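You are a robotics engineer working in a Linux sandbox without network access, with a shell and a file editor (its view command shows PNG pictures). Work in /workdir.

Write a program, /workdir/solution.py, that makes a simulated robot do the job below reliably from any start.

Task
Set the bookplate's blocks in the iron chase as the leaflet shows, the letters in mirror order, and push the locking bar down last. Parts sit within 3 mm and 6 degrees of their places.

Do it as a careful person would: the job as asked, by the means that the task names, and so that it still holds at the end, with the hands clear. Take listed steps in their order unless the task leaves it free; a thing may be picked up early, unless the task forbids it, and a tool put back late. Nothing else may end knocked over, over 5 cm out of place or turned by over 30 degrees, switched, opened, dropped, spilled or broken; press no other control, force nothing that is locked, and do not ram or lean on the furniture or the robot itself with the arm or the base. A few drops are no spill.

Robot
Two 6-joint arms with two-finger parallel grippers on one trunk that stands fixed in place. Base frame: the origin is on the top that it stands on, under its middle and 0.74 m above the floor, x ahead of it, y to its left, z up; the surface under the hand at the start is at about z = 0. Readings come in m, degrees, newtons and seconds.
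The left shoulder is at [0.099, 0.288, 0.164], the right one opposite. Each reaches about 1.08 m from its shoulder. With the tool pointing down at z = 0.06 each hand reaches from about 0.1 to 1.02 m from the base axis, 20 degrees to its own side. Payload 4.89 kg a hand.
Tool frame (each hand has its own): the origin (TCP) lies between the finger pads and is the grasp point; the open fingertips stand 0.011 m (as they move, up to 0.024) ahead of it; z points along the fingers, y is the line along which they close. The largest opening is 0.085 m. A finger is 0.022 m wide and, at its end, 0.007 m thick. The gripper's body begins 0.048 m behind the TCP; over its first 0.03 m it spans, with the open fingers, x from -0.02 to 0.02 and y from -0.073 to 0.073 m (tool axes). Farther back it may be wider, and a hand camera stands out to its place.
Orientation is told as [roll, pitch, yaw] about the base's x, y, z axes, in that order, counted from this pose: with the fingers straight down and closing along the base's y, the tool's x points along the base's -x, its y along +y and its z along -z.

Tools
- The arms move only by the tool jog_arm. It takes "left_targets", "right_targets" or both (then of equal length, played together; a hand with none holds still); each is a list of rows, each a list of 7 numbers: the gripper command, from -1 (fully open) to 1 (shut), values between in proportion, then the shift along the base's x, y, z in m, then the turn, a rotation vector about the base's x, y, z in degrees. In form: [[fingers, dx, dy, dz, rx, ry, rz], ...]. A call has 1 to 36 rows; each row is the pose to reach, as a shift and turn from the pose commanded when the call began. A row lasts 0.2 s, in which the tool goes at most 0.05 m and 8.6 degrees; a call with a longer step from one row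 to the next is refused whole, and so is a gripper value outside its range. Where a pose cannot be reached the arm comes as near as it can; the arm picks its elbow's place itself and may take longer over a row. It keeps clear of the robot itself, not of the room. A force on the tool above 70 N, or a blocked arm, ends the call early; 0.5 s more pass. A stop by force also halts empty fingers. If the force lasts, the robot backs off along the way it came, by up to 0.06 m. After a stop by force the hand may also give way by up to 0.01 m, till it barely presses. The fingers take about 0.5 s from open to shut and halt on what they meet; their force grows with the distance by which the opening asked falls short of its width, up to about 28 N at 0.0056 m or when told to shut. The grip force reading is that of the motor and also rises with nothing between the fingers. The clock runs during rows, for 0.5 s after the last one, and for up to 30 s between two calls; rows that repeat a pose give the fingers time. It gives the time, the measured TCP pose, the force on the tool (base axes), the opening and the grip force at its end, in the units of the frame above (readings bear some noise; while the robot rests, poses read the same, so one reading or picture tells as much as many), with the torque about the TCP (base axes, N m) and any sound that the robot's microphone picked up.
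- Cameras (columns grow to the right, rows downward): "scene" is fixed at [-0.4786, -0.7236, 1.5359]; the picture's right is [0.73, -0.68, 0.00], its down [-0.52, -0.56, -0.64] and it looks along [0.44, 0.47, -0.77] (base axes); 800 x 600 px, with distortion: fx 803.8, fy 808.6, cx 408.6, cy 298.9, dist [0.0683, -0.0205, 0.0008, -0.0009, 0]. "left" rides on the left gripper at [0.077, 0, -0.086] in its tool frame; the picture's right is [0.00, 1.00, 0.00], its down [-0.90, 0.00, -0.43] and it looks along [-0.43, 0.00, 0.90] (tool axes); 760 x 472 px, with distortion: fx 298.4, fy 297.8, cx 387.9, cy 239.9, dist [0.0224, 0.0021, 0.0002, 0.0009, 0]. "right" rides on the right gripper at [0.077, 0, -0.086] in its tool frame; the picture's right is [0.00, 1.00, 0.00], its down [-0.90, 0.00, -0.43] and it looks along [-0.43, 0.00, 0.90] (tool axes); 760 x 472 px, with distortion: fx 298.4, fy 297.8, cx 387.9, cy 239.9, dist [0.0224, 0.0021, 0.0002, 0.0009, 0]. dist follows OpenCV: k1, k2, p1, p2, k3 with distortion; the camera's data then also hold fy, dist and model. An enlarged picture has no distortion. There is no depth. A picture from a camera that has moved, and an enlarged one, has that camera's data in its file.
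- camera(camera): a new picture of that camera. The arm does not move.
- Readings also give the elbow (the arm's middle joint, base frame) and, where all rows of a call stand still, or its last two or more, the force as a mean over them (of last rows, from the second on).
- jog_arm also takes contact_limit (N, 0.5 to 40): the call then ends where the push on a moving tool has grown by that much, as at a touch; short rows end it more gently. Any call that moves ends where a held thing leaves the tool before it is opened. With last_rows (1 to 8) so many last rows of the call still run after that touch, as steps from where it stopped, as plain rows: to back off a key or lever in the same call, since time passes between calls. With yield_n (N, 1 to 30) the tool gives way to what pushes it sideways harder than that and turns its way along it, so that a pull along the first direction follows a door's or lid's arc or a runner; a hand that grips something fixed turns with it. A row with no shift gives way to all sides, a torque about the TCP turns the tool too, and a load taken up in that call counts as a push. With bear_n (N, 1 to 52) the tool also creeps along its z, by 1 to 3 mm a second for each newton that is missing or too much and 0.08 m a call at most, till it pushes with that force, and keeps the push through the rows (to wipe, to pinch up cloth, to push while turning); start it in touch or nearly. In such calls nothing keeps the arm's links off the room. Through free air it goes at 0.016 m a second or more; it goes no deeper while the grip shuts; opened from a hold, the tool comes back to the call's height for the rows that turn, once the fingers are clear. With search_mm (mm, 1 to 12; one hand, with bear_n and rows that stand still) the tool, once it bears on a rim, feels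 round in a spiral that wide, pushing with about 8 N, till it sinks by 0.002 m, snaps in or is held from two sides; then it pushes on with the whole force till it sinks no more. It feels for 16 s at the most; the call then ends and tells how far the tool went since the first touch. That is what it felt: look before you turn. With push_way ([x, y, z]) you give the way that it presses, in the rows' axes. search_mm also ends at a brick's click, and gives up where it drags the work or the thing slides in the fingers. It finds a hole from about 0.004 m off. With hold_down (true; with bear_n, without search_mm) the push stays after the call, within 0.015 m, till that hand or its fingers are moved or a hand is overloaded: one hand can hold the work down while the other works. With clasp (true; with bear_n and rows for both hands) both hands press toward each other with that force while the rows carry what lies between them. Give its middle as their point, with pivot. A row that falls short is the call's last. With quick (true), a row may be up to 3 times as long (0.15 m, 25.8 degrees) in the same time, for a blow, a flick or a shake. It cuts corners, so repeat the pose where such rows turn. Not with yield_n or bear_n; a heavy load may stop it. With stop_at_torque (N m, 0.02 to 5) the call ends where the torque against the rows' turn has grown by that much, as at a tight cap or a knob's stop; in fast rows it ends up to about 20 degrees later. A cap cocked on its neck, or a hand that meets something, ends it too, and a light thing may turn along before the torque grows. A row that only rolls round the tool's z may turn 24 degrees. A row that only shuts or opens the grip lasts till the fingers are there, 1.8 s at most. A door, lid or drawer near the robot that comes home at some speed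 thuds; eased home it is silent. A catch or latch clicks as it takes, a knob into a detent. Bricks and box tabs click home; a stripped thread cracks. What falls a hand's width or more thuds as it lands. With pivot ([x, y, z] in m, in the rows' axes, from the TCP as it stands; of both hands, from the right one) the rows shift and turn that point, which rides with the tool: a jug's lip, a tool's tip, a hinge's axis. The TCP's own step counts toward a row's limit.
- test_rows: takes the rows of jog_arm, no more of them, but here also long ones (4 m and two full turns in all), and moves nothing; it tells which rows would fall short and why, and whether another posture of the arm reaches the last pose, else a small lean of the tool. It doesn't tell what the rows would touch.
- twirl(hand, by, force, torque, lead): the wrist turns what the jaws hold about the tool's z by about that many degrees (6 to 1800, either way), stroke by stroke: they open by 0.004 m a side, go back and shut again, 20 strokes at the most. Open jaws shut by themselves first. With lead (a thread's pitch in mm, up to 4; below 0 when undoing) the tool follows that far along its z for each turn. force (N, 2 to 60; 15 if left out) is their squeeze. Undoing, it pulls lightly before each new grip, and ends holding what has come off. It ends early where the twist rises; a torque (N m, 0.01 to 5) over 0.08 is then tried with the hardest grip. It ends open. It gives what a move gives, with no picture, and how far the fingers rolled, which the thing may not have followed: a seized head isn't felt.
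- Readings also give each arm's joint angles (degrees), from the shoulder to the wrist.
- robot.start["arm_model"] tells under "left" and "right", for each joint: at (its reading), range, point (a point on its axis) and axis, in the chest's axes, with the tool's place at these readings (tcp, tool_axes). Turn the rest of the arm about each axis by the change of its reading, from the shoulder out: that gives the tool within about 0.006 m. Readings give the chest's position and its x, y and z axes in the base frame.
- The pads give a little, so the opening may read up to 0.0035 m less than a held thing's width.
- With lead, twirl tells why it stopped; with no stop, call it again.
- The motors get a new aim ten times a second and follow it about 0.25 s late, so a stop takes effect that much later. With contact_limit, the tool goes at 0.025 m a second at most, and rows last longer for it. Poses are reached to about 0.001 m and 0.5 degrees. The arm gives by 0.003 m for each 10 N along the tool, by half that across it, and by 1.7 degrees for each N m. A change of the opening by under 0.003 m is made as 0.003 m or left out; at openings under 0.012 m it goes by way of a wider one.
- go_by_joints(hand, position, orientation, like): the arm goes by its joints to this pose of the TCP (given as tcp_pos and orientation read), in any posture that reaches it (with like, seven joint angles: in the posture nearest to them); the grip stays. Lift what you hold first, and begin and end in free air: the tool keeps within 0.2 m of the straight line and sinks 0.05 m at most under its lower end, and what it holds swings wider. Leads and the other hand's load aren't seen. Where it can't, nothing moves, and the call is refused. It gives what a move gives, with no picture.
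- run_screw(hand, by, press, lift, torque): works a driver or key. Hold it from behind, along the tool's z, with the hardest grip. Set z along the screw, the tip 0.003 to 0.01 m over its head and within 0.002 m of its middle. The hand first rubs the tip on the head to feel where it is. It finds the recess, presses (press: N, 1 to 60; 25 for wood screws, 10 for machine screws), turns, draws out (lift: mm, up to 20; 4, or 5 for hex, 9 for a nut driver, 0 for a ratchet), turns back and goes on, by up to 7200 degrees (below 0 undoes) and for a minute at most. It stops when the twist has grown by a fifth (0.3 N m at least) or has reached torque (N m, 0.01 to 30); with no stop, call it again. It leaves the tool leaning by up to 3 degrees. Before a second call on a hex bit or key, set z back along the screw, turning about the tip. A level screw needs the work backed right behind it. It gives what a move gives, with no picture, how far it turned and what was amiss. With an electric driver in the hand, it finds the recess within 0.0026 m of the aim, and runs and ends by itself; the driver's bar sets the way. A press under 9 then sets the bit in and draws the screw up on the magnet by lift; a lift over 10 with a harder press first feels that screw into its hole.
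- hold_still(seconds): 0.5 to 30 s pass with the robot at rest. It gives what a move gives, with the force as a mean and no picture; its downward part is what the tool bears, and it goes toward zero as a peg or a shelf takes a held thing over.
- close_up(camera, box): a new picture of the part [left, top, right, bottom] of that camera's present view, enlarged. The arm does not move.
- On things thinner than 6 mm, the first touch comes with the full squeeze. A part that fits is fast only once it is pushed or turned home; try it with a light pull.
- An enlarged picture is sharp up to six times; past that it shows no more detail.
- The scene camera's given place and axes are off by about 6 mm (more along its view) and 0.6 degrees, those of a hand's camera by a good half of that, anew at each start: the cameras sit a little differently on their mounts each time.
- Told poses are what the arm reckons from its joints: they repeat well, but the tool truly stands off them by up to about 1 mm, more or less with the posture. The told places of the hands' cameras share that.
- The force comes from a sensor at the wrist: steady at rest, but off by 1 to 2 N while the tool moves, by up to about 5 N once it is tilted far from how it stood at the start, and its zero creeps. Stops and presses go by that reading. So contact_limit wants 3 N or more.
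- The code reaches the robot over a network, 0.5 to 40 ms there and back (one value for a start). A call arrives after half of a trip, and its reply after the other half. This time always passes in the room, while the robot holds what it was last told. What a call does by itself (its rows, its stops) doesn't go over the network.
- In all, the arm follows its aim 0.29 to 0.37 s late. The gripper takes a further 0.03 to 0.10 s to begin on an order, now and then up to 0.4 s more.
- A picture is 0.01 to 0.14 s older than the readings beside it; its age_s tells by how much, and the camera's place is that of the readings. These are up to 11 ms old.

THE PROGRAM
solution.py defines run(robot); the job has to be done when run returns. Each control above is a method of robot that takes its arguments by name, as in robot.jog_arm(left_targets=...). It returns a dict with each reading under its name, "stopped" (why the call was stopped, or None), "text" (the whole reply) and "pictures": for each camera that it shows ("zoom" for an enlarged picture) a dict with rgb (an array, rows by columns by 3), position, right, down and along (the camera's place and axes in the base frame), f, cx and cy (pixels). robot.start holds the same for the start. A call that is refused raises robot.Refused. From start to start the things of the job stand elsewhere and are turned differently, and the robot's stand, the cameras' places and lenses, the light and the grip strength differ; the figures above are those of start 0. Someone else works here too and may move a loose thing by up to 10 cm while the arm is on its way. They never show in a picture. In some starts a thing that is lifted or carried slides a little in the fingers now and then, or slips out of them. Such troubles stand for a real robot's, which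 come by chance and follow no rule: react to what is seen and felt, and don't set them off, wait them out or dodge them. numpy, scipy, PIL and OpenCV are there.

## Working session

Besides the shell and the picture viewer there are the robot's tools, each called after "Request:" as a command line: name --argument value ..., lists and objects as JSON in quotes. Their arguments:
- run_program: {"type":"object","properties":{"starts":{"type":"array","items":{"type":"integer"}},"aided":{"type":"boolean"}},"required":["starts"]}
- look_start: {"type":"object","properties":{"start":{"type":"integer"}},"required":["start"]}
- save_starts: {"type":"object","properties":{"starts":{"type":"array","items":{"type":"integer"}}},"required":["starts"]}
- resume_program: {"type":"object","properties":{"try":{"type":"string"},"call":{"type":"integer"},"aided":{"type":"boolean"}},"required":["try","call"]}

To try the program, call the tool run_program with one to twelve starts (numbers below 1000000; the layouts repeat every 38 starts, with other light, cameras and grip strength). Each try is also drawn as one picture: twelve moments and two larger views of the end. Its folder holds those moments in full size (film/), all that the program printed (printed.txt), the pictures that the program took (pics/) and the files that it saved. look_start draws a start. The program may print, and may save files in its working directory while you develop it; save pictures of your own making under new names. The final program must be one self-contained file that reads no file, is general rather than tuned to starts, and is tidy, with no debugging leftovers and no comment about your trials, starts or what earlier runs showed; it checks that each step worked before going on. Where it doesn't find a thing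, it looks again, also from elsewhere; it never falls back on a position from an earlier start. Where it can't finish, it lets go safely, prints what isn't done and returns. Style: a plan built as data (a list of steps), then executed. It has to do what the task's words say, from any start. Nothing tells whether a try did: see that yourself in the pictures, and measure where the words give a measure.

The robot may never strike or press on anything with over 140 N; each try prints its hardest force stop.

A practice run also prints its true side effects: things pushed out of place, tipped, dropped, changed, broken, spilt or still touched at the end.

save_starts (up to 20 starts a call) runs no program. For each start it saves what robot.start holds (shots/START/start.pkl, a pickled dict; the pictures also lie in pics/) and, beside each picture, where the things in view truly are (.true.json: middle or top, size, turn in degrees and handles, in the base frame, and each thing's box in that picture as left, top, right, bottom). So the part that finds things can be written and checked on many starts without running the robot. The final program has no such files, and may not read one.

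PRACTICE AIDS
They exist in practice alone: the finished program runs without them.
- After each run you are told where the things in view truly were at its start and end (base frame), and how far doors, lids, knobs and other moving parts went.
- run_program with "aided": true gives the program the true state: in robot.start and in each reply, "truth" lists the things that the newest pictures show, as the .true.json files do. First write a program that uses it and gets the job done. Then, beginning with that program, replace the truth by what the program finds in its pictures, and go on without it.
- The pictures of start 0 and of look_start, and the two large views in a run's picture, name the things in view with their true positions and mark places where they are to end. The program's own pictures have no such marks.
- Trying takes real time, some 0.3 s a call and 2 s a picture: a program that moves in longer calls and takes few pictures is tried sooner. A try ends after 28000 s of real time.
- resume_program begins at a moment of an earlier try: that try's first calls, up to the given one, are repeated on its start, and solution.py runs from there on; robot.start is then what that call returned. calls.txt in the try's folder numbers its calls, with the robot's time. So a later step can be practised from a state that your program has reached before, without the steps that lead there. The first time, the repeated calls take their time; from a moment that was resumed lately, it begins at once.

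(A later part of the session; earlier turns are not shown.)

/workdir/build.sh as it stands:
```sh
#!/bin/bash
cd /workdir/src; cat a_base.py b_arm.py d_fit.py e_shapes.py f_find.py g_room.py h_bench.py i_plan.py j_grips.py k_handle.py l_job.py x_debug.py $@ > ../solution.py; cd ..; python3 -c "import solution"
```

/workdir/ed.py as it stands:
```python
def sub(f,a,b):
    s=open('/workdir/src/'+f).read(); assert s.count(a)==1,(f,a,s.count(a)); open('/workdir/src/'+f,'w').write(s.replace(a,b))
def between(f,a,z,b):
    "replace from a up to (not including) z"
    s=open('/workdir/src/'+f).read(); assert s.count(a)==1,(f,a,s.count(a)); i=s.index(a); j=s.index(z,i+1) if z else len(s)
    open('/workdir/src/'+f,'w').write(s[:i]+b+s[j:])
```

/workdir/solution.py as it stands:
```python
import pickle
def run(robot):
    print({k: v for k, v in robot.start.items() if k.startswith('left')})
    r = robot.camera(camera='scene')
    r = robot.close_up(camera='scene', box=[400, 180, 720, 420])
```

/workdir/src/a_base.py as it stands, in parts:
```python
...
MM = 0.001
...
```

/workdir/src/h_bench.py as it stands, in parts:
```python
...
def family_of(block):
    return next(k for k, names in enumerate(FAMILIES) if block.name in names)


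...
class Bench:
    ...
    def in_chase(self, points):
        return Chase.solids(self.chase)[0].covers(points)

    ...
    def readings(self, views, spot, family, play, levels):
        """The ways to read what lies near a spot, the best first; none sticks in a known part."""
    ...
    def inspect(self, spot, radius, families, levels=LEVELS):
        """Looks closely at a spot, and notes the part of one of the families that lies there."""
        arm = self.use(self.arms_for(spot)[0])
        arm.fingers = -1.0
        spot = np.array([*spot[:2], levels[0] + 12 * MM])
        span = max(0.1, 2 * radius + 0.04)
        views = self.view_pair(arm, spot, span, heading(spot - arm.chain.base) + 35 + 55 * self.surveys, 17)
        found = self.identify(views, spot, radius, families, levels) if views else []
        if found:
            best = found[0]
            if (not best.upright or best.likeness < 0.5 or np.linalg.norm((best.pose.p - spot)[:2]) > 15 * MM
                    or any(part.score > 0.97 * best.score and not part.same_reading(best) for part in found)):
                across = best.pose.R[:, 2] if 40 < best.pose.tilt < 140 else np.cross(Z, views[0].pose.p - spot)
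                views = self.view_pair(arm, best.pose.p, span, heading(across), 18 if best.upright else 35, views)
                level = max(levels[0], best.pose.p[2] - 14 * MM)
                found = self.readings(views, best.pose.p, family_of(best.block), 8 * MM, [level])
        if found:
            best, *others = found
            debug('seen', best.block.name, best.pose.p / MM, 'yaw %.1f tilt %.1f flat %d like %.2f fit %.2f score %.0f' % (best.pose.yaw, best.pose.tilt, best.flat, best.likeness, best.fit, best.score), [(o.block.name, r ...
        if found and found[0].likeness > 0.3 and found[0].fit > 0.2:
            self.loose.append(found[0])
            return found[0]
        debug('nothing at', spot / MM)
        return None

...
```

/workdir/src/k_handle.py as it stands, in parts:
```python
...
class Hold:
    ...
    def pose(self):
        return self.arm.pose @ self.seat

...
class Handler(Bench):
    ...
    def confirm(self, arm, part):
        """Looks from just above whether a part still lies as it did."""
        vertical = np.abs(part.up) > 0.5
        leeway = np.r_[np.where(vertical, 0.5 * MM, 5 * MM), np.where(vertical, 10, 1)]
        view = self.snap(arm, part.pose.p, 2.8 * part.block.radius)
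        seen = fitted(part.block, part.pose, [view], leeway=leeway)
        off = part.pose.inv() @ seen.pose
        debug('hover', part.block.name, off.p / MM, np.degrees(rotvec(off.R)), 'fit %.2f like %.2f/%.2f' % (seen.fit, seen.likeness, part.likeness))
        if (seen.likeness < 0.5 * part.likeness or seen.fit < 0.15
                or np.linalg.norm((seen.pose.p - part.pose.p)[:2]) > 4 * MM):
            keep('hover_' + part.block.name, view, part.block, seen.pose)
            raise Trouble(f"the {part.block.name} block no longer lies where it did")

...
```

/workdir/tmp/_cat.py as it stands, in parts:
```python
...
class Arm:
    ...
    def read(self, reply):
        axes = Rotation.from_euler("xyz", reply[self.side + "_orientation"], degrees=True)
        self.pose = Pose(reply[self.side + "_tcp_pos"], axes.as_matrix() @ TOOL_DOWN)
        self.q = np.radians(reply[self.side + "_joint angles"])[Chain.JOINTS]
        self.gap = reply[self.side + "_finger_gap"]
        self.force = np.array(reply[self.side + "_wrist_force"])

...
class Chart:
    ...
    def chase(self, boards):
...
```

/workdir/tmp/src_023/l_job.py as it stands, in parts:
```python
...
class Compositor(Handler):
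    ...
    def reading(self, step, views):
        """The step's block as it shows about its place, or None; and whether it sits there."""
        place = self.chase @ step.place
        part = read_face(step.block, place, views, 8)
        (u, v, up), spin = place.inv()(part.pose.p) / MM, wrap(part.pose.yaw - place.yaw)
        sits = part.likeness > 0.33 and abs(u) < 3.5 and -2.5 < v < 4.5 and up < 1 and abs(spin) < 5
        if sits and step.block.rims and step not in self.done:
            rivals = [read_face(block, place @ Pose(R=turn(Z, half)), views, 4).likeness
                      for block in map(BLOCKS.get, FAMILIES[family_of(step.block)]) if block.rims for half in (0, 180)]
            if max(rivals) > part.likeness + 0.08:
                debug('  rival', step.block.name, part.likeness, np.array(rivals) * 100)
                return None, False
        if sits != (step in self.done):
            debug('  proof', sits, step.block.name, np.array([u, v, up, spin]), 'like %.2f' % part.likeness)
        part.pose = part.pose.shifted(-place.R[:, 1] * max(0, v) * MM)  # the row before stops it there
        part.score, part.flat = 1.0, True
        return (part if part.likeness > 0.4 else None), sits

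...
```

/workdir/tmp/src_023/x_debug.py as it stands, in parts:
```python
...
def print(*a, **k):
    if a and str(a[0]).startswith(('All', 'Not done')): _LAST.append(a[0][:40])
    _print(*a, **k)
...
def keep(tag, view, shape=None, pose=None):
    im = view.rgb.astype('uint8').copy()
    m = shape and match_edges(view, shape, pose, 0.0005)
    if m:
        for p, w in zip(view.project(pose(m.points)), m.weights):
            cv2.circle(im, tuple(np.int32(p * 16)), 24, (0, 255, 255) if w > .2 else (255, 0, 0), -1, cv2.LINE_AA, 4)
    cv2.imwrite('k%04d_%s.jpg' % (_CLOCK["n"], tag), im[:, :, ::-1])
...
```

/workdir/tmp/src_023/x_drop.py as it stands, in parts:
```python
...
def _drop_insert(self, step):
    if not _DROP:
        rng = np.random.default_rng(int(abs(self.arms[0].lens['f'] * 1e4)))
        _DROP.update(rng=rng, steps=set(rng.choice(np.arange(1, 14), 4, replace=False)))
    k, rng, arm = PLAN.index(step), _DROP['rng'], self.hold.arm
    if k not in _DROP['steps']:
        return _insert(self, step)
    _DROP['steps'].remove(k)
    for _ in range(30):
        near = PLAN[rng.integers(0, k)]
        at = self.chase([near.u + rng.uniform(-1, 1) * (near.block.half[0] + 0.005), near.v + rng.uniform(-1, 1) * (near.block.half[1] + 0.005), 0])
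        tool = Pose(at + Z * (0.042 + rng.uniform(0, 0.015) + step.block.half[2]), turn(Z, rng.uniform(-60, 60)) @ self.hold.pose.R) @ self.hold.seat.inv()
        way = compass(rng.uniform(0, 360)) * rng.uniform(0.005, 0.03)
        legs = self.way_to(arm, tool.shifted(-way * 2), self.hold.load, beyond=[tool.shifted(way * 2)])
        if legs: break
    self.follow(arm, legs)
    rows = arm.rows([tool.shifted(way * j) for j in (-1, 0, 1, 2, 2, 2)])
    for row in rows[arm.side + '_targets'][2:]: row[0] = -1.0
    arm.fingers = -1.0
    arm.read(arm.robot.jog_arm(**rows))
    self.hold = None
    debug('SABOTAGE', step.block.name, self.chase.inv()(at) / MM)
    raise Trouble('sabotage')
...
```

View /workdir/tmp/m.png

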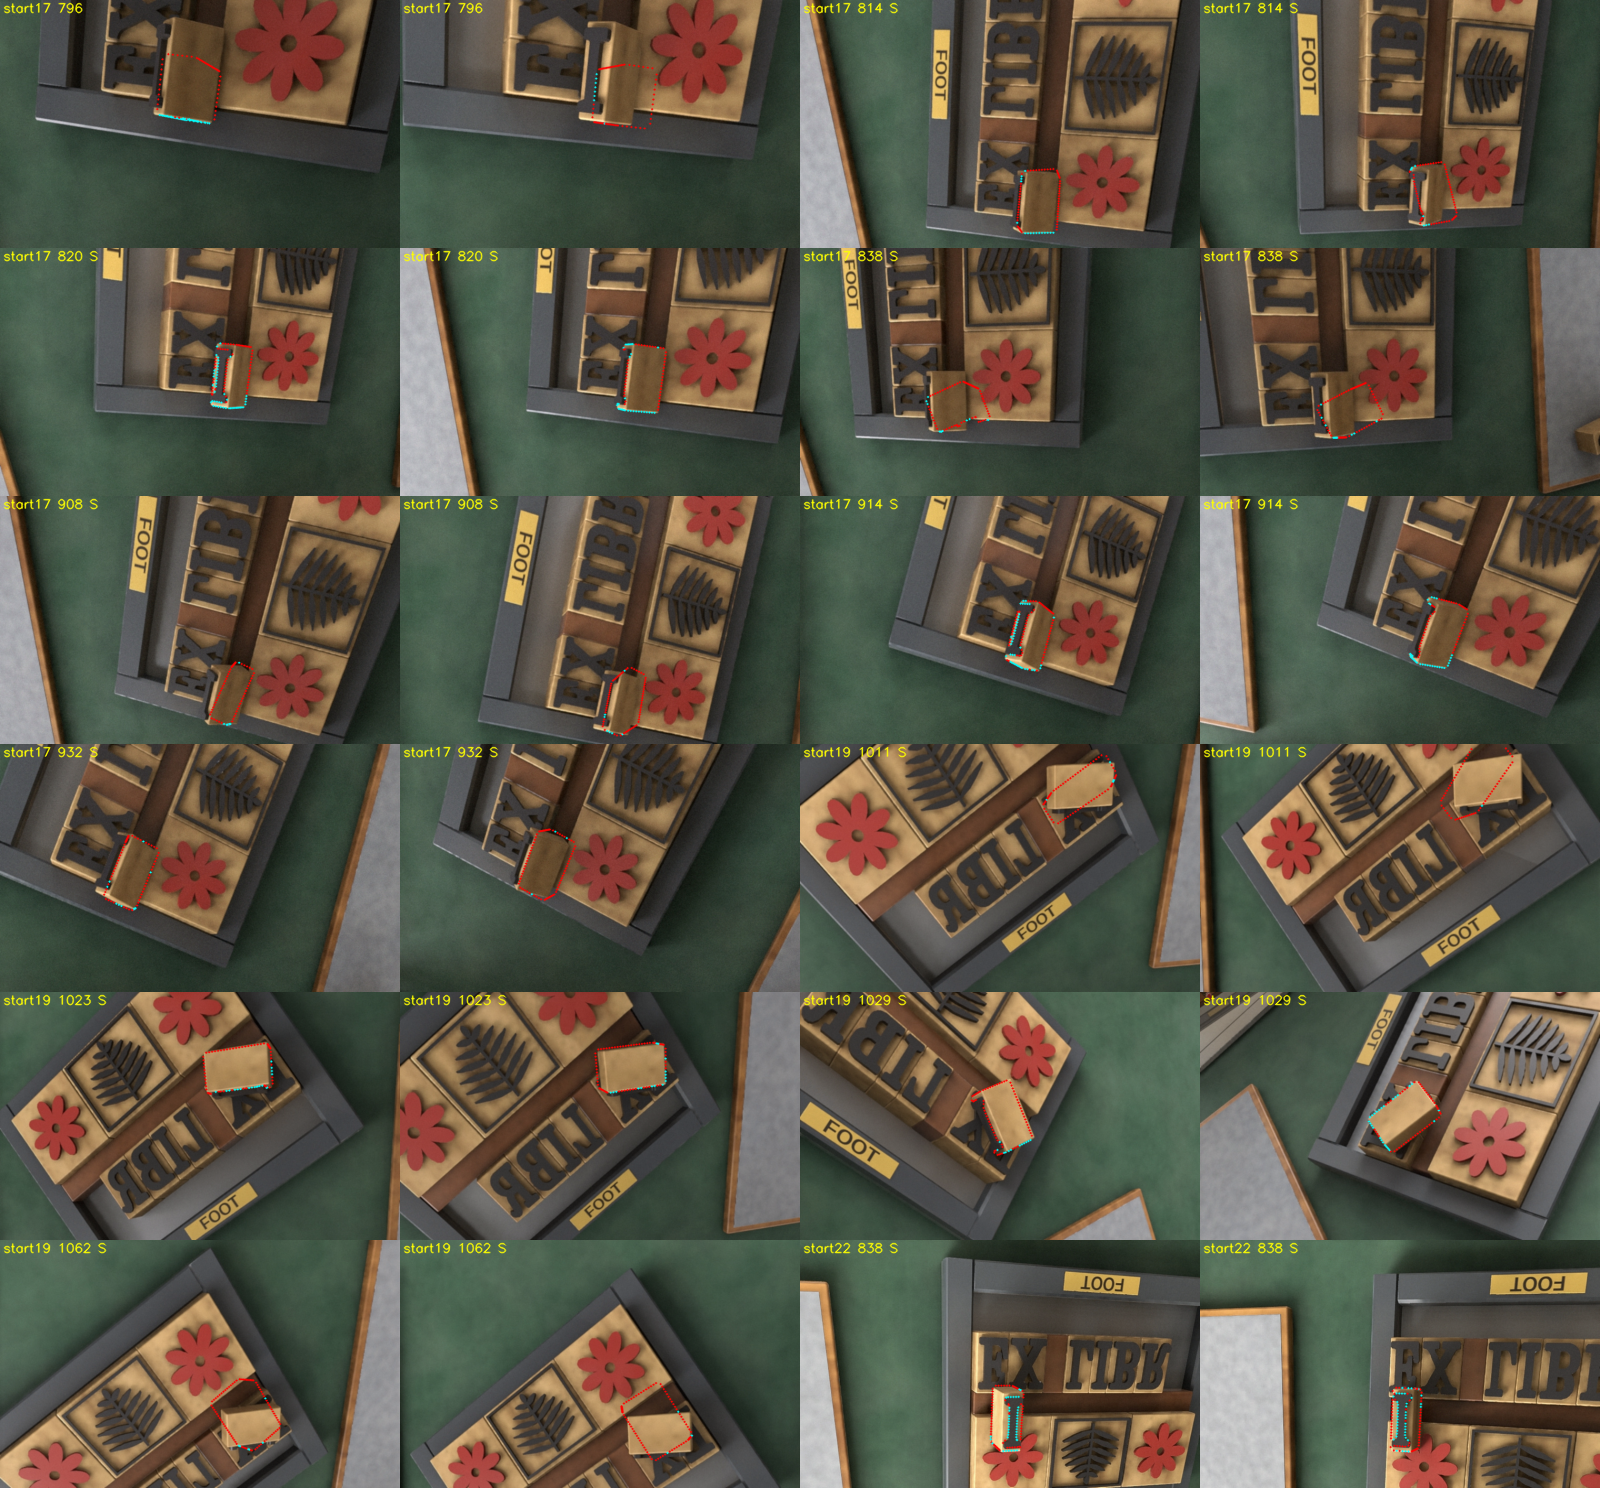

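```bash
cd /workdir && python - <<'E'
from ed import *
sub('h_bench.py','''                found = self.readings(views, best.pose.p, family_of(best.block), 8 * MM, [level])
''','''                play = (8 if best.certain else 14) * MM
                found = self.readings(views, best.pose.p, family_of(best.block), play, [level])
''')
sub('h_bench.py','''        if found and found[0].likeness > 0.3 and found[0].fit > 0.2:''','''        if found and found[0].likeness > (0.3 if found[0].fit > 0.2 else 0.6):''')
between('k_handle.py','        if (seen.likeness < 0.5 * part.likeness','            keep(','''        shows = seen.fit > 0.4 or seen.likeness > 0.5 * part.likeness and (
            seen.fit > 0.15 or self.in_chase(part.pose.p))
        if self.upsets < 4 and (not shows or np.linalg.norm((seen.pose.p - part.pose.p)[:2]) > 4 * MM):
''')
sub('l_job.py','''        sits = part.likeness > 0.33 and abs(u) < 3.5 and -2.5 < v < 4.5 and up < 1 and abs(spin) < 5
''','''        sits = (part.likeness > (0.24 if step in self.done else 0.33)
                and abs(u) < 3.5 and -2.5 < v < 4.5 and up < 1 and abs(spin) < 5)
''')
sub('x_drop.py',"int(abs(self.arms[0].lens['f'] * 1e4))","int(abs(self.chase.p[0] * 1e7))")
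sub('x_drop.py',"np.arange(1, 14), 4,","np.arange(1, 14), 3,")
E
grep -n "def confirm" -A16 src/k_handle.py; time python t_id.py 'runs/019_start5*' 'runs/019_start4[67]' 2>&1 | tail -12; ./build.sh x_drop.py
```

```text
77:    def confirm(self, arm, part):
78-        """Looks from just above whether a part still lies as it did."""
79-        vertical = np.abs(part.up) > 0.5
80-        leeway = np.r_[np.where(vertical, 0.5 * MM, 5 * MM), np.where(vertical, 10, 1)]
81-        view = self.snap(arm, part.pose.p, 2.8 * part.block.radius)
82-        seen = fitted(part.block, part.pose, [view], leeway=leeway)
83-        off = part.pose.inv() @ seen.pose
84-        debug('hover', part.block.name, off.p / MM, np.degrees(rotvec(off.R)), 'fit %.2f like %.2f/%.2f' % (seen.fit, seen.likeness, part.likeness))
85-        shows = seen.fit > 0.4 or seen.likeness > 0.5 * part.likeness and (
86-            seen.fit > 0.15 or self.in_chase(part.pose.p))
87-        if self.upsets < 4 and (not shows or np.linalg.norm((seen.pose.p - part.pose.p)[:2]) > 4 * MM):
88-            keep('hover_' + part.block.name, view, part.block, seen.pose)
89-            raise Trouble(f"the {part.block.name} block no longer lies where it did")
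90-
91-    def pick(self, arm, part, grip, legs):
92-        tool = part.pose @ grip.tool
93-        self.follow(arm, legs)
019_start54 !! X tilt 90 -> R tilt 94 dyaw -6.6 err 0.6 dz 1.8 like 0.90 fit 0.60 nv 4 | [('E', 92, np.float32(0.95))]
019_start54 !! strip tilt 0 -> strip tilt 0 dyaw 0.1 err 2.8 dz 0.0 like 0.74 fit 0.76 nv 2 | [('bar', 84, np.float32(-0.59))]
019_start47 !! strip tilt 0 -> strip tilt 0 dyaw -1.2 err 4.4 dz -0.1 like 0.72 fit 0.28 nv 2 | [('strip', 3, np.float32(-0.63))]
93 ok 90 like 0.800 fit 0.636 margin 0.632 err 0.84 cpu 5.3
real	4m21.748s
user	8m11.003s
sys	0m6.018s
```

```bash
cd /workdir && ./build.sh x_drop.py && python -c "import ast;ast.parse(open('solution.py').read());print('ok')" && wc -l solution.py && grep -c "SABOTAGE" solution.py && grep -n "telling" solution.py | head -3; ls runs | tail -3
```

```text
ok
2472 solution.py
1
846:        self.telling = np.dstack([self.seen] * 4)  # where a colour would be news
856:                self.telling[rows, columns, colours] = False
873:        telling = sum(self.telling[:, :, c - 1][canvas == c].sum() for c in block.colours)
023_start46
023_start47
024_start46
```

Request:
run_program --starts '[17,19,22,47,18,21,23,24,26,28,30,31]' --aided true

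```text
start 17: the program ran to its end; ended at 1581 s after 903 calls; force stops 0; side effects: none; picture: runs/025_start17/film.png
truly, at the start (base frame, m): iron chase middle [0.283, 0.049, 0.009], turned -10.0 degrees; letter e block middle [0.353, 0.393, 0.017], turned 38.0 degrees; letter x block middle [0.449, 0.373, 0.02], turned 139.0 degrees; blank space block middle [0.144, 0.239, 0.01], turned -172.0 degrees; letter l block middle [0.156, 0.384, 0.012], turned 0.0 degrees; letter i block middle [0.284, 0.351, 0.02], turned -157.0 degrees; letter b block middle [0.459, 0.187, 0.017], turned 77.0 degrees; letter r block middle [0.388, 0.313, 0.02], turned 95.0 degrees; letter s block middle [0.411, 0.226, 0.02], turned 11.0 degrees; fern block middle [0.339, -0.149, 0.02], turned 105.0 degrees; flower block middle [0.441, -0.132, 0.02], turned -168.0 degrees; flower block middle [0.471, -0.226, 0.019], turned -114.0 degrees; spacing strip middle [0.296, -0.29, 0.015], turned -71.0 degrees; locking bar middle [0.146, -0.25, 0.024], turned -31.0 degrees; bookplate leaflet middle [0.589, 0.072, 0.133], turned -90.0 degrees; block board middle [0.334, -0.198, 0.004], turned -86.0 degrees
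truly, at the end (base frame, m): iron chase middle [0.283, 0.05, 0.009], turned -10.0 degrees; letter e block middle [0.348, 0.016, 0.018], turned -10.0 degrees; letter x block middle [0.327, 0.02, 0.018], turned -10.0 degrees; blank space block middle [0.309, 0.023, 0.016], turned 170.0 degrees; letter l block middle [0.294, 0.026, 0.018], turned -10.0 degrees; letter i block middle [0.279, 0.028, 0.018], turned 170.0 degrees; letter b block middle [0.263, 0.031, 0.018], turned -10.0 degrees; letter r block middle [0.242, 0.034, 0.018], turned -10.0 degrees; letter i block middle [0.225, 0.037, 0.018], turned 170.0 degrees; letter s block middle [0.211, 0.039, 0.018], turned -10.0 degrees; fern block middle [0.289, 0.084, 0.018], turned -10.0 degrees; flower block middle [0.343, 0.075, 0.018], turned 170.0 degrees; flower block middle [0.236, 0.093, 0.018], turned -10.0 degrees; spacing strip middle [0.283, 0.052, 0.013], turned -10.0 degrees; locking bar middle [0.275, 0.001, 0.026], turned -10.0 degrees
locked.
 903 1581 END cpu 189 wall 2063
........................................................................................................................................................................................................................................................................................................................................................................................................................................................................................................................................................................................................................................................................................................................................................................................................................................................................................................................................................................................................................................................................................................................................................................................................................................................................................................................................................................................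........................................................................................................................................................................................................................................................................................................................................................................................................................................................................................................................................................................................................................................................................................................................................................................................................................................................................................................................................................................................................................................................................................................ END calls 903 ['All blocks are set and the bar is locked']

start 19: the program ran to its end; ended at 1689 s after 994 calls; force stops 0; side effects: none; picture: runs/025_start19/film.png
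truly, at the start (base frame, m): iron chase middle [0.342, 0.042, 0.009], turned 125.0 degrees; letter e block middle [0.273, 0.401, 0.01], turned -83.0 degrees; letter x block middle [0.351, 0.285, 0.02], turned 61.0 degrees; letter i block middle [0.294, 0.216, 0.02], turned -43.0 degrees; letter b block middle [0.427, 0.369, 0.02], turned 27.0 degrees; letter r block middle [0.436, 0.266, 0.02], turned -175.0 degrees; letter i block middle [0.248, 0.28, 0.02], turned -88.0 degrees; letter s block middle [0.266, 0.326, 0.02], turned -69.0 degrees; fern block middle [0.345, -0.219, 0.02], turned -120.0 degrees; flower block middle [0.431, -0.149, 0.02], turned -96.0 degrees; flower block middle [0.427, -0.259, 0.02], turned -88.0 degrees; spacing strip middle [0.3, -0.136, 0.015], turned 8.0 degrees; bookplate leaflet middle [0.6, 0.041, 0.133], turned -86.0 degrees; type board middle [0.322, 0.28, 0.004], turned -90.0 degrees; block board middle [0.335, -0.201, 0.004], turned -92.0 degrees
truly, at the end (base frame, m): iron chase middle [0.342, 0.042, 0.009], turned 125.0 degrees; letter e block middle [0.32, 0.112, 0.018], turned 125.0 degrees; letter x block middle [0.332, 0.094, 0.018], turned 125.0 degrees; blank space block middle [0.343, 0.079, 0.016], turned 125.0 degrees; letter l block middle [0.354, 0.065, 0.018], turned 125.0 degrees; letter i block middle [0.294, 0.216, 0.02], turned -43.0 degrees; letter b block middle [0.427, 0.369, 0.02], turned 27.0 degrees; letter r block middle [0.436, 0.266, 0.02], turned -175.0 degrees; letter i block middle [0.373, 0.037, 0.012], turned 118.0 degrees; fern block middle [0.313, 0.022, 0.018], turned 125.0 degrees; flower block middle [0.282, 0.066, 0.018], turned -55.0 degrees; flower block middle [0.344, -0.022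, 0.018], turned -55.0 degrees; spacing strip middle [0.34, 0.041, 0.013], turned -55.0 degrees; locking bar middle [0.221, -0.266, 0.028], turned 77.0 degrees
ess bar
 994 1689 END cpu 252 wall 2049
........................................................................................................................................................................................................................................................................................................................................................................................................................................................................................................................................................................................................................................................................................................................................................................................................................................................................................................................................................................................................................................................................................................................................................................................................................................................................................................................................................................................................................................................................................................................................................................................................................................................................................................................................................................................................................................................................................................................................................................................................................................................................................................................................................................................................................................................................................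........................................................................................................................................................................................................ END calls 994 ['Not done: slide I, slide B, slide R, sli']

start 22: the program ran to its end; ended at 1859 s after 1125 calls; force stops 0; side effects: none; picture: runs/025_start22/film.png
truly, at the start (base frame, m): iron chase middle [0.269, 0.056, 0.009], turned -91.0 degrees; letter e block middle [0.331, 0.245, 0.02], turned -57.0 degrees; letter x block middle [0.353, 0.349, 0.02], turned -60.0 degrees; blank space block middle [0.251, 0.218, 0.018], turned -87.0 degrees; letter i block middle [0.403, 0.39, 0.017], turned 159.0 degrees; letter b block middle [0.376, 0.299, 0.02], turned 110.0 degrees; letter r block middle [0.454, 0.222, 0.017], turned 95.0 degrees; letter s block middle [0.392, 0.17, 0.017], turned 21.0 degrees; fern block middle [0.34, -0.122, 0.02], turned 7.0 degrees; flower block middle [0.427, -0.184, 0.02], turned 179.0 degrees; flower block middle [0.39, -0.293, 0.02], turned 171.0 degrees; spacing strip middle [0.28, -0.2, 0.015], turned -92.0 degrees; locking bar middle [0.129, -0.212, 0.02], turned -50.0 degrees; bookplate leaflet middle [0.607, 0.072, 0.133], turned -89.0 degrees; block board middle [0.335, -0.2, 0.004], turned -90.0 degrees
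truly, at the end (base frame, m): iron chase middle [0.27, 0.056, 0.009], turned -91.0 degrees; letter e block middle [0.246, -0.013, 0.018], turned -91.0 degrees; letter x block middle [0.246, 0.008, 0.018], turned -91.0 degrees; blank space block middle [0.247, 0.027, 0.016], turned -91.0 degrees; letter l block middle [0.247, 0.042, 0.018], turned -91.0 degrees; letter i block middle [0.247, 0.057, 0.018], turned 89.0 degrees; letter b block middle [0.248, 0.073, 0.018], turned -91.0 degrees; letter r block middle [0.248, 0.094, 0.018], turned -91.0 degrees; letter i block middle [0.248, 0.111, 0.018], turned 89.0 degrees; letter s block middle [0.249, 0.125, 0.018], turned -91.0 degrees; fern block middle [0.304, 0.054, 0.018], turned -91.0 degrees; flower block middle [0.303, 0.001, 0.018], turned -91.0 degrees; flower block middle [0.305, 0.109, 0.018], turned -91.0 degrees; spacing strip middle [0.271, 0.056, 0.013], turned -91.0 degrees; locking bar middle [0.22, 0.057, 0.026], turned -91.0 degrees
ocked.
1125 1858 END cpu 225 wall 2313
..........................................................................................................................................................................................................................................................................................................................................................................................................................................................................................................................................................................................................................................................................................................................................................................................................................................................................................................................................................................................................................................................................................................................................................................................................................................................................................................................................................................................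...................................................................................................................................................................................................................................................................................................................................................................................................................................................................................................................................................................................................................................................................................................................................................................................................................................................................................................................................................................................................................................................................................................... END calls 1125 ['All blocks are set and the bar is locked']

start 47: the program ran to its end; ended at 1588 s after 976 calls; force stops 0; side effects: none; picture: runs/025_start47/film.png
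truly, at the start (base frame, m): iron chase middle [0.343, -0.066, 0.009], turned -167.0 degrees; letter e block middle [0.378, 0.22, 0.02], turned 73.0 degrees; letter x block middle [0.403, 0.283, 0.02], turned 103.0 degrees; blank space block middle [0.149, 0.144, 0.01], turned -91.0 degrees; letter i block middle [0.282, 0.176, 0.02], turned -63.0 degrees; letter b block middle [0.268, 0.303, 0.01], turned -60.0 degrees; letter r block middle [0.432, 0.188, 0.02], turned 128.0 degrees; letter i block middle [0.224, 0.19, 0.02], turned 45.0 degrees; letter s block middle [0.354, 0.147, 0.02], turned 80.0 degrees; fern block middle [0.34, -0.221, 0.02], turned -77.0 degrees; flower block middle [0.351, -0.318, 0.02], turned -66.0 degrees; flower block middle [0.449, -0.376, 0.02], turned 34.0 degrees; spacing strip middle [0.27, -0.282, 0.015], turned -91.0 degrees; locking bar middle [0.13, -0.301, 0.024], turned -31.0 degrees; bookplate leaflet middle [0.62, -0.089, 0.133], turned -87.0 degrees; block board middle [0.325, -0.282, 0.004], turned -89.0 degrees
truly, at the end (base frame, m): iron chase middle [0.343, -0.067, 0.009], turned -167.0 degrees; letter e block middle [0.27, -0.06, 0.018], turned -167.0 degrees; letter x block middle [0.291, -0.056, 0.018], turned -167.0 degrees; blank space block middle [0.309, -0.052, 0.016], turned -167.0 degrees; letter l block middle [0.324, -0.048, 0.018], turned -167.0 degrees; letter i block middle [0.392, -0.033, 0.018], turned -167.0 degrees; letter b block middle [0.355, -0.041, 0.018], turned -167.0 degrees; letter r block middle [0.375, -0.037, 0.018], turned -167.0 degrees; letter i block middle [0.339, -0.045, 0.018], turned 13.0 degrees; letter s block middle [0.406, -0.03, 0.018], turned -167.0 degrees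; fern block middle [0.35, -0.101, 0.018], turned -167.0 degrees; flower block middle [0.403, -0.089, 0.018], turned 13.0 degrees; flower block middle [0.298, -0.113, 0.018], turned 13.0 degrees; spacing strip middle [0.344, -0.068, 0.013], turned 13.0 degrees; locking bar middle [0.332, -0.019, 0.026], turned 13.0 degrees
locked.
 976 1588 END cpu 216 wall 2103
...................................................................................................................................................................................................................................................................................................................................................................................................................................................................................................................................................................................................................................................................................................................................................................................................................................................................................................................................................................................................................................................................................................................................................................................................................................................................................................................................................................................................................................................................................................................................................................................................................................................................................................................................................................................................................................................................................................................................................................................................................................................................................................................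............................................................................................................................................................................................................................................................................................................................................................................. END calls 976 ['All blocks are set and the bar is locked']

start 18: the program ran to its end; ended at 1470 s after 867 calls; force stops 0; side effects: none; picture: runs/025_start18/film.png
truly, at the start (base frame, m): iron chase middle [0.256, 0.006, 0.009], turned 175.0 degrees; letter e block middle [0.41, 0.159, 0.01], turned -114.0 degrees; letter x block middle [0.264, 0.198, 0.02], turned 73.0 degrees; blank space block middle [0.139, 0.223, 0.01], turned 96.0 degrees; letter i block middle [0.307, 0.203, 0.02], turned -180.0 degrees; letter b block middle [0.278, 0.406, 0.01], turned 156.0 degrees; letter r block middle [0.348, 0.392, 0.016], turned -174.0 degrees; letter s block middle [0.385, 0.273, 0.02], turned -115.0 degrees; fern block middle [0.35, -0.133, 0.02], turned -157.0 degrees; flower block middle [0.455, -0.299, 0.02], turned 42.0 degrees; flower block middle [0.364, -0.228, 0.02], turned 133.0 degrees; spacing strip middle [0.281, -0.177, 0.015], turned -97.0 degrees; locking bar middle [0.143, -0.199, 0.02], turned 80.0 degrees; bookplate leaflet middle [0.588, 0.05, 0.133], turned -92.0 degrees; type board middle [0.325, 0.28, 0.004], turned -90.0 degrees; block board middle [0.335, -0.2, 0.004], turned -90.0 degrees
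truly, at the end (base frame, m): iron chase middle [0.256, 0.006, 0.009], turned 175.0 degrees; letter e block middle [0.189, 0.034, 0.018], turned 175.0 degrees; letter x block middle [0.21, 0.032, 0.018], turned 175.0 degrees; blank space block middle [0.229, 0.031, 0.016], turned -5.0 degrees; letter l block middle [0.244, 0.029, 0.018], turned 175.0 degrees; letter i block middle [0.259, 0.028, 0.018], turned 175.0 degrees; letter b block middle [0.275, 0.026, 0.018], turned 175.0 degrees; letter r block middle [0.296, 0.024, 0.018], turned 175.0 degrees; letter i block middle [0.313, 0.023, 0.018], turned -5.0 degrees; letter s block middle [0.327, 0.021, 0.018], turned 175.0 degrees; fern block middle [0.252, -0.029, 0.018], turned 175.0 degrees; flower block middle [0.199, -0.024, 0.018], turned 175.0 degrees; flower block middle [0.306, -0.034, 0.018], turned 175.0 degrees; spacing strip middle [0.256, 0.004, 0.013], turned 175.0 degrees; locking bar middle [0.261, 0.055, 0.026], turned 175.0 degrees
locked.
 867 1470 END cpu 164 wall 1953
......................................................................................................................................................................................................................................................................................................................................................................................................................................................................................................................................................................................................................................................................................................................................................................................................................................................................................................................................................................................................................................................................................................................................................................................................................................................................................................................................................................................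.......................................................................................................................................................................................................................................................................................................................................................................................................................................................................................................................................................................................................................................................................................................................................................................................................................................................................................................................................................................................................................................................................................................... END calls 867 ['All blocks are set and the bar is locked']

start 21: the program ran to its end; ended at 2897 s after 1770 calls; force stops 0; side effects: none; picture: runs/025_start21/film.png
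truly, at the start (base frame, m): iron chase middle [0.325, 0.057, 0.009], turned -87.0 degrees; letter e block middle [0.28, 0.289, 0.02], turned 126.0 degrees; letter x block middle [0.412, 0.206, 0.02], turned -55.0 degrees; blank space block middle [0.166, 0.237, 0.01], turned -75.0 degrees; letter i block middle [0.449, 0.381, 0.017], turned -159.0 degrees; letter b block middle [0.44, 0.285, 0.02], turned 87.0 degrees; letter r block middle [0.318, 0.369, 0.02], turned -75.0 degrees; letter s block middle [0.349, 0.271, 0.02], turned 19.0 degrees; fern block middle [0.341, -0.206, 0.02], turned -83.0 degrees; flower block middle [0.422, -0.149, 0.02], turned -92.0 degrees; flower block middle [0.39, -0.299, 0.02], turned -40.0 degrees; spacing strip middle [0.274, -0.208, 0.015], turned -90.0 degrees; locking bar middle [0.164, -0.239, 0.025], turned 13.0 degrees; bookplate leaflet middle [0.606, -0.034, 0.133], turned -83.0 degrees; type board middle [0.338, 0.273, 0.004], turned -90.0 degrees; block board middle [0.329, -0.206, 0.004], turned -88.0 degrees
truly, at the end (base frame, m): iron chase middle [0.325, 0.057, 0.009], turned -87.0 degrees; letter e block middle [0.306, -0.013, 0.018], turned -87.0 degrees; letter x block middle [0.303, 0.008, 0.018], turned -87.0 degrees; blank space block middle [0.304, 0.026, 0.016], turned -87.0 degrees; letter l block middle [0.303, 0.042, 0.018], turned -87.0 degrees; letter i block middle [0.302, 0.057, 0.018], turned 93.0 degrees; letter b block middle [0.302, 0.073, 0.018], turned -87.0 degrees; letter r block middle [0.301, 0.094, 0.018], turned -87.0 degrees; letter i block middle [0.3, 0.111, 0.018], turned -87.0 degrees; letter s block middle [0.299, 0.125, 0.018], turned -87.0 degrees; fern block middle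 [0.36, 0.059, 0.018], turned -87.0 degrees; flower block middle [0.363, 0.005, 0.018], turned -87.0 degrees; flower block middle [0.357, 0.113, 0.018], turned -87.0 degrees; spacing strip middle [0.327, 0.057, 0.013], turned -87.0 degrees; locking bar middle [0.286, 0.173, 0.014], turned 2.0 degrees
fit bar, press bar
1770 2897 END cpu 419 wall 3150
...............................................................................................................................................................................................................................................................................................................................................................................................................................................................................................................................................................................................................................................................................................................................................................................................................................................................................................................................................................................................................................................................................................................................................................................................................................................................................................................................................................................................................................................................................................................................................................................................................................................................................................................................................................................................................................................................................................................................................................................................................................................................................................................................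................................................................................................................................................................................................................................................................................................................................................................. END calls 1770 ['Not done: fit bar, press bar']

start 23: the program ran to its end; ended at 1681 s after 1006 calls; force stops 0; side effects: none; picture: runs/025_start23/film.png
truly, at the start (base frame, m): iron chase middle [0.254, -0.04, 0.009], turned 173.0 degrees; letter e block middle [0.325, 0.274, 0.02], turned 163.0 degrees; letter x block middle [0.386, 0.278, 0.02], turned 131.0 degrees; blank space block middle [0.201, 0.168, 0.018], turned -87.0 degrees; letter l block middle [0.161, 0.324, 0.02], turned -100.0 degrees; letter i block middle [0.233, 0.349, 0.006], turned -82.0 degrees; letter b block middle [0.224, 0.207, 0.02], turned 126.0 degrees; letter r block middle [0.345, 0.133, 0.02], turned -179.0 degrees; letter i block middle [0.076, 0.248, 0.012], turned 148.0 degrees; letter s block middle [0.215, 0.134, 0.02], turned -72.0 degrees; fern block middle [0.294, -0.257, 0.02], turned -87.0 degrees; flower block middle [0.38, -0.221, 0.02], turned 64.0 degrees; flower block middle [0.325, -0.356, 0.02], turned -45.0 degrees; spacing strip middle [0.227, -0.254, 0.015], turned -94.0 degrees; locking bar middle [0.115, -0.266, 0.025], turned 10.0 degrees; bookplate leaflet middle [0.561, 0.071, 0.133], turned -96.0 degrees
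truly, at the end (base frame, m): iron chase middle [0.254, -0.04, 0.009], turned 173.0 degrees; letter e block middle [0.187, -0.01, 0.018], turned 173.0 degrees; letter x block middle [0.208, -0.013, 0.018], turned 173.0 degrees; blank space block middle [0.227, -0.015, 0.016], turned 173.0 degrees; letter l block middle [0.242, -0.017, 0.018], turned 173.0 degrees; letter i block middle [0.311, -0.024, 0.018], turned -7.0 degrees; letter b block middle [0.273, -0.02, 0.018], turned 173.0 degrees; letter r block middle [0.294, -0.023, 0.018], turned 173.0 degrees; letter i block middle [0.257, -0.018, 0.018], turned -7.0 degrees; letter s block middle [0.325, -0.026, 0.018], turned 173.0 degrees; fern block middle [0.249, -0.075, 0.018], turned 173.0 degrees; flower block middle [0.303, -0.081, 0.018], turned 173.0 degrees; flower block middle [0.196, -0.069, 0.018], turned -7.0 degrees; spacing strip middle [0.254, -0.042, 0.013], turned -7.0 degrees; locking bar middle [0.26, 0.009, 0.026], turned -6.0 degrees
ocked.
1006 1681 END cpu 201 wall 2140
..................................................................................................................................................................................................................................................................................................................................................................................................................................................................................................................................................................................................................................................................................................................................................................................................................................................................................................................................................................................................................................................................................................................................................................................................................................................................................................................................................................................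.............................................................................................................................................................................................................................................................................................................................................................................................................................................................................................................................................................................................................................................................................................................................................................................................................................................................................................................................................................................................................................................................................................................. END calls 1006 ['All blocks are set and the bar is locked']

start 24: the program ran to its end; ended at 1981 s after 1165 calls; force stops 0; side effects: none; picture: runs/025_start24/film.png
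truly, at the start (base frame, m): iron chase middle [0.377, 0.029, 0.009], turned 104.0 degrees; letter e block middle [0.291, 0.332, 0.02], turned 118.0 degrees; letter x block middle [0.409, 0.213, 0.02], turned 47.0 degrees; blank space block middle [0.217, 0.253, 0.018], turned -17.0 degrees; letter i block middle [0.282, 0.158, 0.006], turned 59.0 degrees; letter b block middle [0.434, 0.261, 0.02], turned -72.0 degrees; letter r block middle [0.435, 0.327, 0.02], turned 126.0 degrees; letter i block middle [0.235, 0.392, 0.016], turned 7.0 degrees; letter s block middle [0.317, 0.404, 0.008], turned 108.0 degrees; fern block middle [0.345, -0.223, 0.02], turned -88.0 degrees; flower block middle [0.441, -0.219, 0.02], turned 12.0 degrees; flower block middle [0.455, -0.308, 0.018], turned -19.0 degrees; spacing strip middle [0.268, -0.199, 0.015], turned -92.0 degrees; locking bar middle [0.126, -0.248, 0.02], turned -71.0 degrees; bookplate leaflet middle [0.606, 0.094, 0.133], turned -91.0 degrees; type board middle [0.325, 0.28, 0.004], turned -90.0 degrees
truly, at the end (base frame, m): iron chase middle [0.377, 0.029, 0.009], turned 104.0 degrees; letter e block middle [0.382, 0.102, 0.018], turned 104.0 degrees; letter x block middle [0.387, 0.082, 0.018], turned 104.0 degrees; blank space block middle [0.392, 0.064, 0.016], turned -76.0 degrees; letter l block middle [0.396, 0.049, 0.018], turned 104.0 degrees; letter i block middle [0.399, 0.034, 0.018], turned -76.0 degrees; letter b block middle [0.403, 0.018, 0.018], turned 104.0 degrees; letter r block middle [0.408, -0.002, 0.018], turned 104.0 degrees; letter i block middle [0.412, -0.019, 0.018], turned 104.0 degrees; letter s block middle [0.415, -0.032, 0.018], turned 104.0 degrees; fern block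 middle [0.344, 0.022, 0.018], turned 104.0 degrees; flower block middle [0.356, -0.031, 0.018], turned -76.0 degrees; flower block middle [0.331, 0.074, 0.018], turned 104.0 degrees; spacing strip middle [0.376, 0.029, 0.013], turned -76.0 degrees; locking bar middle [0.426, 0.041, 0.026], turned -76.0 degrees
ocked.
1165 1981 END cpu 243 wall 2397
................................................................................................................................................................................................................................................................................................................................................................................................................................................................................................................................................................................................................................................................................................................................................................................................................................................................................................................................................................................................................................................................................................................................................................................................................................................................................................................................................................................................................................................................................................................................................................................................................................................................................................................................................................................................................................................................................................................................................................................................................................................................................................................................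................................................................................................................................................................................................................................................................................................................................................................ END calls 1165 ['All blocks are set and the bar is locked']

start 26: the program ran to its end; ended at 1535 s after 929 calls; force stops 0; side effects: none; picture: runs/025_start26/film.png
truly, at the start (base frame, m): iron chase middle [0.307, 0.105, 0.009], turned -82.0 degrees; letter e block middle [0.283, 0.403, 0.02], turned 142.0 degrees; letter x block middle [0.342, 0.31, 0.02], turned 99.0 degrees; blank space block middle [0.215, 0.289, 0.018], turned 104.0 degrees; letter l block middle [0.227, 0.425, 0.02], turned 34.0 degrees; letter i block middle [0.417, 0.377, 0.02], turned -36.0 degrees; letter b block middle [0.333, 0.393, 0.02], turned -175.0 degrees; letter r block middle [0.474, 0.325, 0.011], turned -169.0 degrees; letter i block middle [0.138, 0.327, 0.012], turned -166.0 degrees; letter s block middle [0.29, 0.291, 0.02], turned 19.0 degrees; fern block middle [0.35, -0.058, 0.02], turned 97.0 degrees; flower block middle [0.368, -0.208, 0.02], turned -137.0 degrees; flower block middle [0.458, -0.196, 0.02], turned -30.0 degrees; spacing strip middle [0.274, -0.195, 0.015], turned -98.0 degrees; locking bar middle [0.132, -0.237, 0.02], turned -125.0 degrees; bookplate leaflet middle [0.605, 0.106, 0.133], turned -91.0 degrees
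truly, at the end (base frame, m): iron chase middle [0.308, 0.105, 0.009], turned -82.0 degrees; letter e block middle [0.295, 0.033, 0.018], turned -82.0 degrees; letter x block middle [0.292, 0.054, 0.018], turned -82.0 degrees; blank space block middle [0.29, 0.073, 0.016], turned 98.0 degrees; letter l block middle [0.288, 0.088, 0.018], turned -82.0 degrees; letter i block middle [0.286, 0.103, 0.018], turned -82.0 degrees; letter b block middle [0.283, 0.119, 0.018], turned -82.0 degrees; letter r block middle [0.28, 0.14, 0.018], turned -82.0 degrees; letter i block middle [0.278, 0.157, 0.018], turned -82.0 degrees; letter s block middle [0.276, 0.171, 0.018], turned -82.0 degrees; fern block middle [0.342, 0.11, 0.018], turned -82.0 degrees; flower block middle [0.335, 0.163, 0.018], turned -82.0 degrees; flower block middle [0.35, 0.056, 0.018], turned -82.0 degrees; spacing strip middle [0.309, 0.106, 0.013], turned -82.0 degrees; locking bar middle [0.259, 0.098, 0.026], turned -82.0 degrees
locked.
 929 1534 END cpu 175 wall 2008
............................................................................................................................................................................................................................................................................................................................................................................................................................................................................................................................................................................................................................................................................................................................................................................................................................................................................................................................................................................................................................................................................................................................................................................................................................................................................................................................................................................................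.................................................................................................................................................................................................................................................................................................................................................................................................................................................................................................................................................................................................................................................................................................................................................................................................................................................................................................................................................................................................................................................................................................... END calls 929 ['All blocks are set and the bar is locked']

start 28: the program ran to its end; ended at 1624 s after 971 calls; force stops 0; side effects: none; picture: runs/025_start28/film.png
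truly, at the start (base frame, m): iron chase middle [0.309, 0.005, 0.009], turned -159.0 degrees; letter e block middle [0.379, 0.282, 0.02], turned -46.0 degrees; letter x block middle [0.21, 0.229, 0.02], turned 174.0 degrees; blank space block middle [0.114, 0.199, 0.01], turned 134.0 degrees; letter i block middle [0.414, 0.142, 0.006], turned 6.0 degrees; letter b block middle [0.295, 0.147, 0.02], turned -104.0 degrees; letter r block middle [0.293, 0.322, 0.02], turned -125.0 degrees; letter s block middle [0.298, 0.193, 0.02], turned 84.0 degrees; fern block middle [0.302, -0.225, 0.02], turned -112.0 degrees; flower block middle [0.389, -0.258, 0.02], turned 121.0 degrees; flower block middle [0.283, -0.334, 0.02], turned 89.0 degrees; spacing strip middle [0.23, -0.239, 0.015], turned -93.0 degrees; locking bar middle [0.115, -0.301, 0.025], turned 171.0 degrees; bookplate leaflet middle [0.569, 0.005, 0.133], turned -88.0 degrees; block board middle [0.285, -0.241, 0.004], turned -91.0 degrees
truly, at the end (base frame, m): iron chase middle [0.309, 0.003, 0.009], turned -159.0 degrees; letter e block middle [0.236, -0.001, 0.018], turned -159.0 degrees; letter x block middle [0.256, 0.007, 0.018], turned -159.0 degrees; blank space block middle [0.273, 0.014, 0.016], turned 21.0 degrees; letter l block middle [0.287, 0.019, 0.018], turned -159.0 degrees; letter i block middle [0.352, 0.044, 0.018], turned 21.0 degrees; letter b block middle [0.316, 0.03, 0.018], turned -159.0 degrees; letter r block middle [0.336, 0.038, 0.018], turned -159.0 degrees; letter i block middle [0.301, 0.025, 0.018], turned -159.0 degrees; letter s block middle [0.365, 0.049, 0.018], turned -159.0 degrees; fern block middle [0.321, -0.029, 0.018], turned -159.0 degrees; flower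 block middle [0.271, -0.048, 0.018], turned -159.0 degrees; flower block middle [0.371, -0.009, 0.018], turned -159.0 degrees; spacing strip middle [0.309, 0.002, 0.013], turned -159.0 degrees; locking bar middle [0.291, 0.05, 0.026], turned -159.0 degrees
locked.
 971 1624 END cpu 180 wall 2047
......................................................................................................................................................................................................................................................................................................................................................................................................................................................................................................................................................................................................................................................................................................................................................................................................................................................................................................................................................................................................................................................................................................................................................................................................................................................................................................................................................................................................................................................................................................................................................................................................................................................................................................................................................................................................................................................................................................................................................................................................................................................................................................................................................................................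.......................................................................................................................................................................................................................................................................................................... END calls 971 ['All blocks are set and the bar is locked']

start 30: the program ran to its end; ended at 1469 s after 893 calls; force stops 0; side effects: none; picture: runs/025_start30/film.png
truly, at the start (base frame, m): iron chase middle [0.297, -0.061, 0.009], turned -90.0 degrees; letter e block middle [0.331, 0.243, 0.02], turned 96.0 degrees; letter x block middle [0.306, 0.128, 0.02], turned 119.0 degrees; blank space block middle [0.121, 0.143, 0.01], turned -117.0 degrees; letter l block middle [0.132, 0.239, 0.012], turned 30.0 degrees; letter i block middle [0.322, 0.19, 0.02], turned 176.0 degrees; letter b block middle [0.377, 0.153, 0.02], turned -168.0 degrees; letter r block middle [0.423, 0.248, 0.02], turned 118.0 degrees; letter i block middle [0.226, 0.191, 0.02], turned -4.0 degrees; letter s block middle [0.386, 0.075, 0.02], turned -79.0 degrees; fern block middle [0.37, -0.213, 0.02], turned -65.0 degrees; flower block middle [0.419, -0.29, 0.02], turned 88.0 degrees; flower block middle [0.437, -0.406, 0.019], turned -34.0 degrees; spacing strip middle [0.28, -0.3, 0.015], turned -92.0 degrees; locking bar middle [0.212, -0.388, 0.028], turned 87.0 degrees; bookplate leaflet middle [0.587, -0.113, 0.133], turned -90.0 degrees
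truly, at the end (base frame, m): iron chase middle [0.298, -0.061, 0.009], turned -90.0 degrees; letter e block middle [0.275, -0.131, 0.018], turned -90.0 degrees; letter x block middle [0.275, -0.109, 0.018], turned -90.0 degrees; blank space block middle [0.275, -0.091, 0.016], turned -90.0 degrees; letter l block middle [0.275, -0.075, 0.018], turned -90.0 degrees; letter i block middle [0.275, -0.006, 0.018], turned 90.0 degrees; letter b block middle [0.275, -0.044, 0.018], turned -90.0 degrees; letter r block middle [0.275, -0.023, 0.018], turned -90.0 degrees; letter i block middle [0.275, -0.061, 0.018], turned -90.0 degrees; letter s block middle [0.275, 0.008, 0.018], turned -90.0 degrees; fern block middle [0.332, -0.062, 0.018], turned -90.0 degrees; flower block middle [0.332, -0.116, 0.018], turned 90.0 degrees; flower block middle [0.332, -0.008, 0.018], turned 90.0 degrees; spacing strip middle [0.299, -0.061, 0.013], turned -90.0 degrees; locking bar middle [0.248, -0.061, 0.026], turned 90.0 degrees
locked.
 893 1469 END cpu 155 wall 1902
............................................................................................................................................................................................................................................................................................................................................................................................................................................................................................................................................................................................................................................................................................................................................................................................................................................................................................................................................................................................................................................................................................................................................................................................................................................................................................................................................................................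.................................................................................................................................................................................................................................................................................................................................................................................................................................................................................................................................................................................................................................................................................................................................................................................................................................................................................................................................................................................................................................................................................................................... END calls 893 ['All blocks are set and the bar is locked']

start 31: the program ran to its end; ended at 1472 s after 894 calls; force stops 0; side effects: none; picture: runs/025_start31/film.png
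truly, at the start (base frame, m): iron chase middle [0.328, 0.025, 0.009], turned -167.0 degrees; letter e block middle [0.422, 0.162, 0.01], turned 144.0 degrees; letter x block middle [0.292, 0.17, 0.017], turned 43.0 degrees; blank space block middle [0.127, 0.263, 0.01], turned 74.0 degrees; letter l block middle [0.23, 0.373, 0.02], turned 6.0 degrees; letter i block middle [0.299, 0.246, 0.02], turned -146.0 degrees; letter b block middle [0.354, 0.276, 0.02], turned 63.0 degrees; letter r block middle [0.382, 0.408, 0.011], turned 84.0 degrees; letter i block middle [0.227, 0.294, 0.02], turned -4.0 degrees; letter s block middle [0.306, 0.324, 0.02], turned -74.0 degrees; fern block middle [0.442, -0.157, 0.02], turned -173.0 degrees; flower block middle [0.426, -0.251, 0.02], turned 98.0 degrees; flower block middle [0.322, -0.292, 0.02], turned -125.0 degrees; spacing strip middle [0.268, -0.199, 0.015], turned -94.0 degrees; locking bar middle [0.162, -0.193, 0.024], turned 67.0 degrees; bookplate leaflet middle [0.623, -0.017, 0.133], turned -92.0 degrees
truly, at the end (base frame, m): iron chase middle [0.328, 0.025, 0.009], turned -167.0 degrees; letter e block middle [0.255, 0.031, 0.018], turned -167.0 degrees; letter x block middle [0.276, 0.036, 0.018], turned -167.0 degrees; blank space block middle [0.294, 0.04, 0.016], turned 13.0 degrees; letter l block middle [0.309, 0.043, 0.018], turned -167.0 degrees; letter i block middle [0.323, 0.047, 0.018], turned -167.0 degrees; letter b block middle [0.339, 0.05, 0.018], turned -167.0 degrees; letter r block middle [0.36, 0.055, 0.018], turned -167.0 degrees; letter i block middle [0.377, 0.059, 0.018], turned 13.0 degrees; letter s block middle [0.39, 0.062, 0.018], turned -167.0 degrees; fern block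 middle [0.335, -0.009, 0.018], turned -167.0 degrees; flower block middle [0.283, -0.021, 0.018], turned -167.0 degrees; flower block middle [0.388, 0.003, 0.018], turned -167.0 degrees; spacing strip middle [0.328, 0.023, 0.013], turned 13.0 degrees; locking bar middle [0.317, 0.073, 0.026], turned 13.0 degrees
locked.
 894 1472 END cpu 174 wall 1958
.............................................................................................................................................................................................................................................................................................................................................................................................................................................................................................................................................................................................................................................................................................................................................................................................................................................................................................................................................................................................................................................................................................................................................................................................................................................................................................................................................................................................................................................................................................................................................................................................................................................................................................................................................................................................................................................................................................................................................................................................................................................................................................................................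................................................................................................................................................................................................................................................................................................................................................................... END calls 894 ['All blocks are set and the bar is locked']
```

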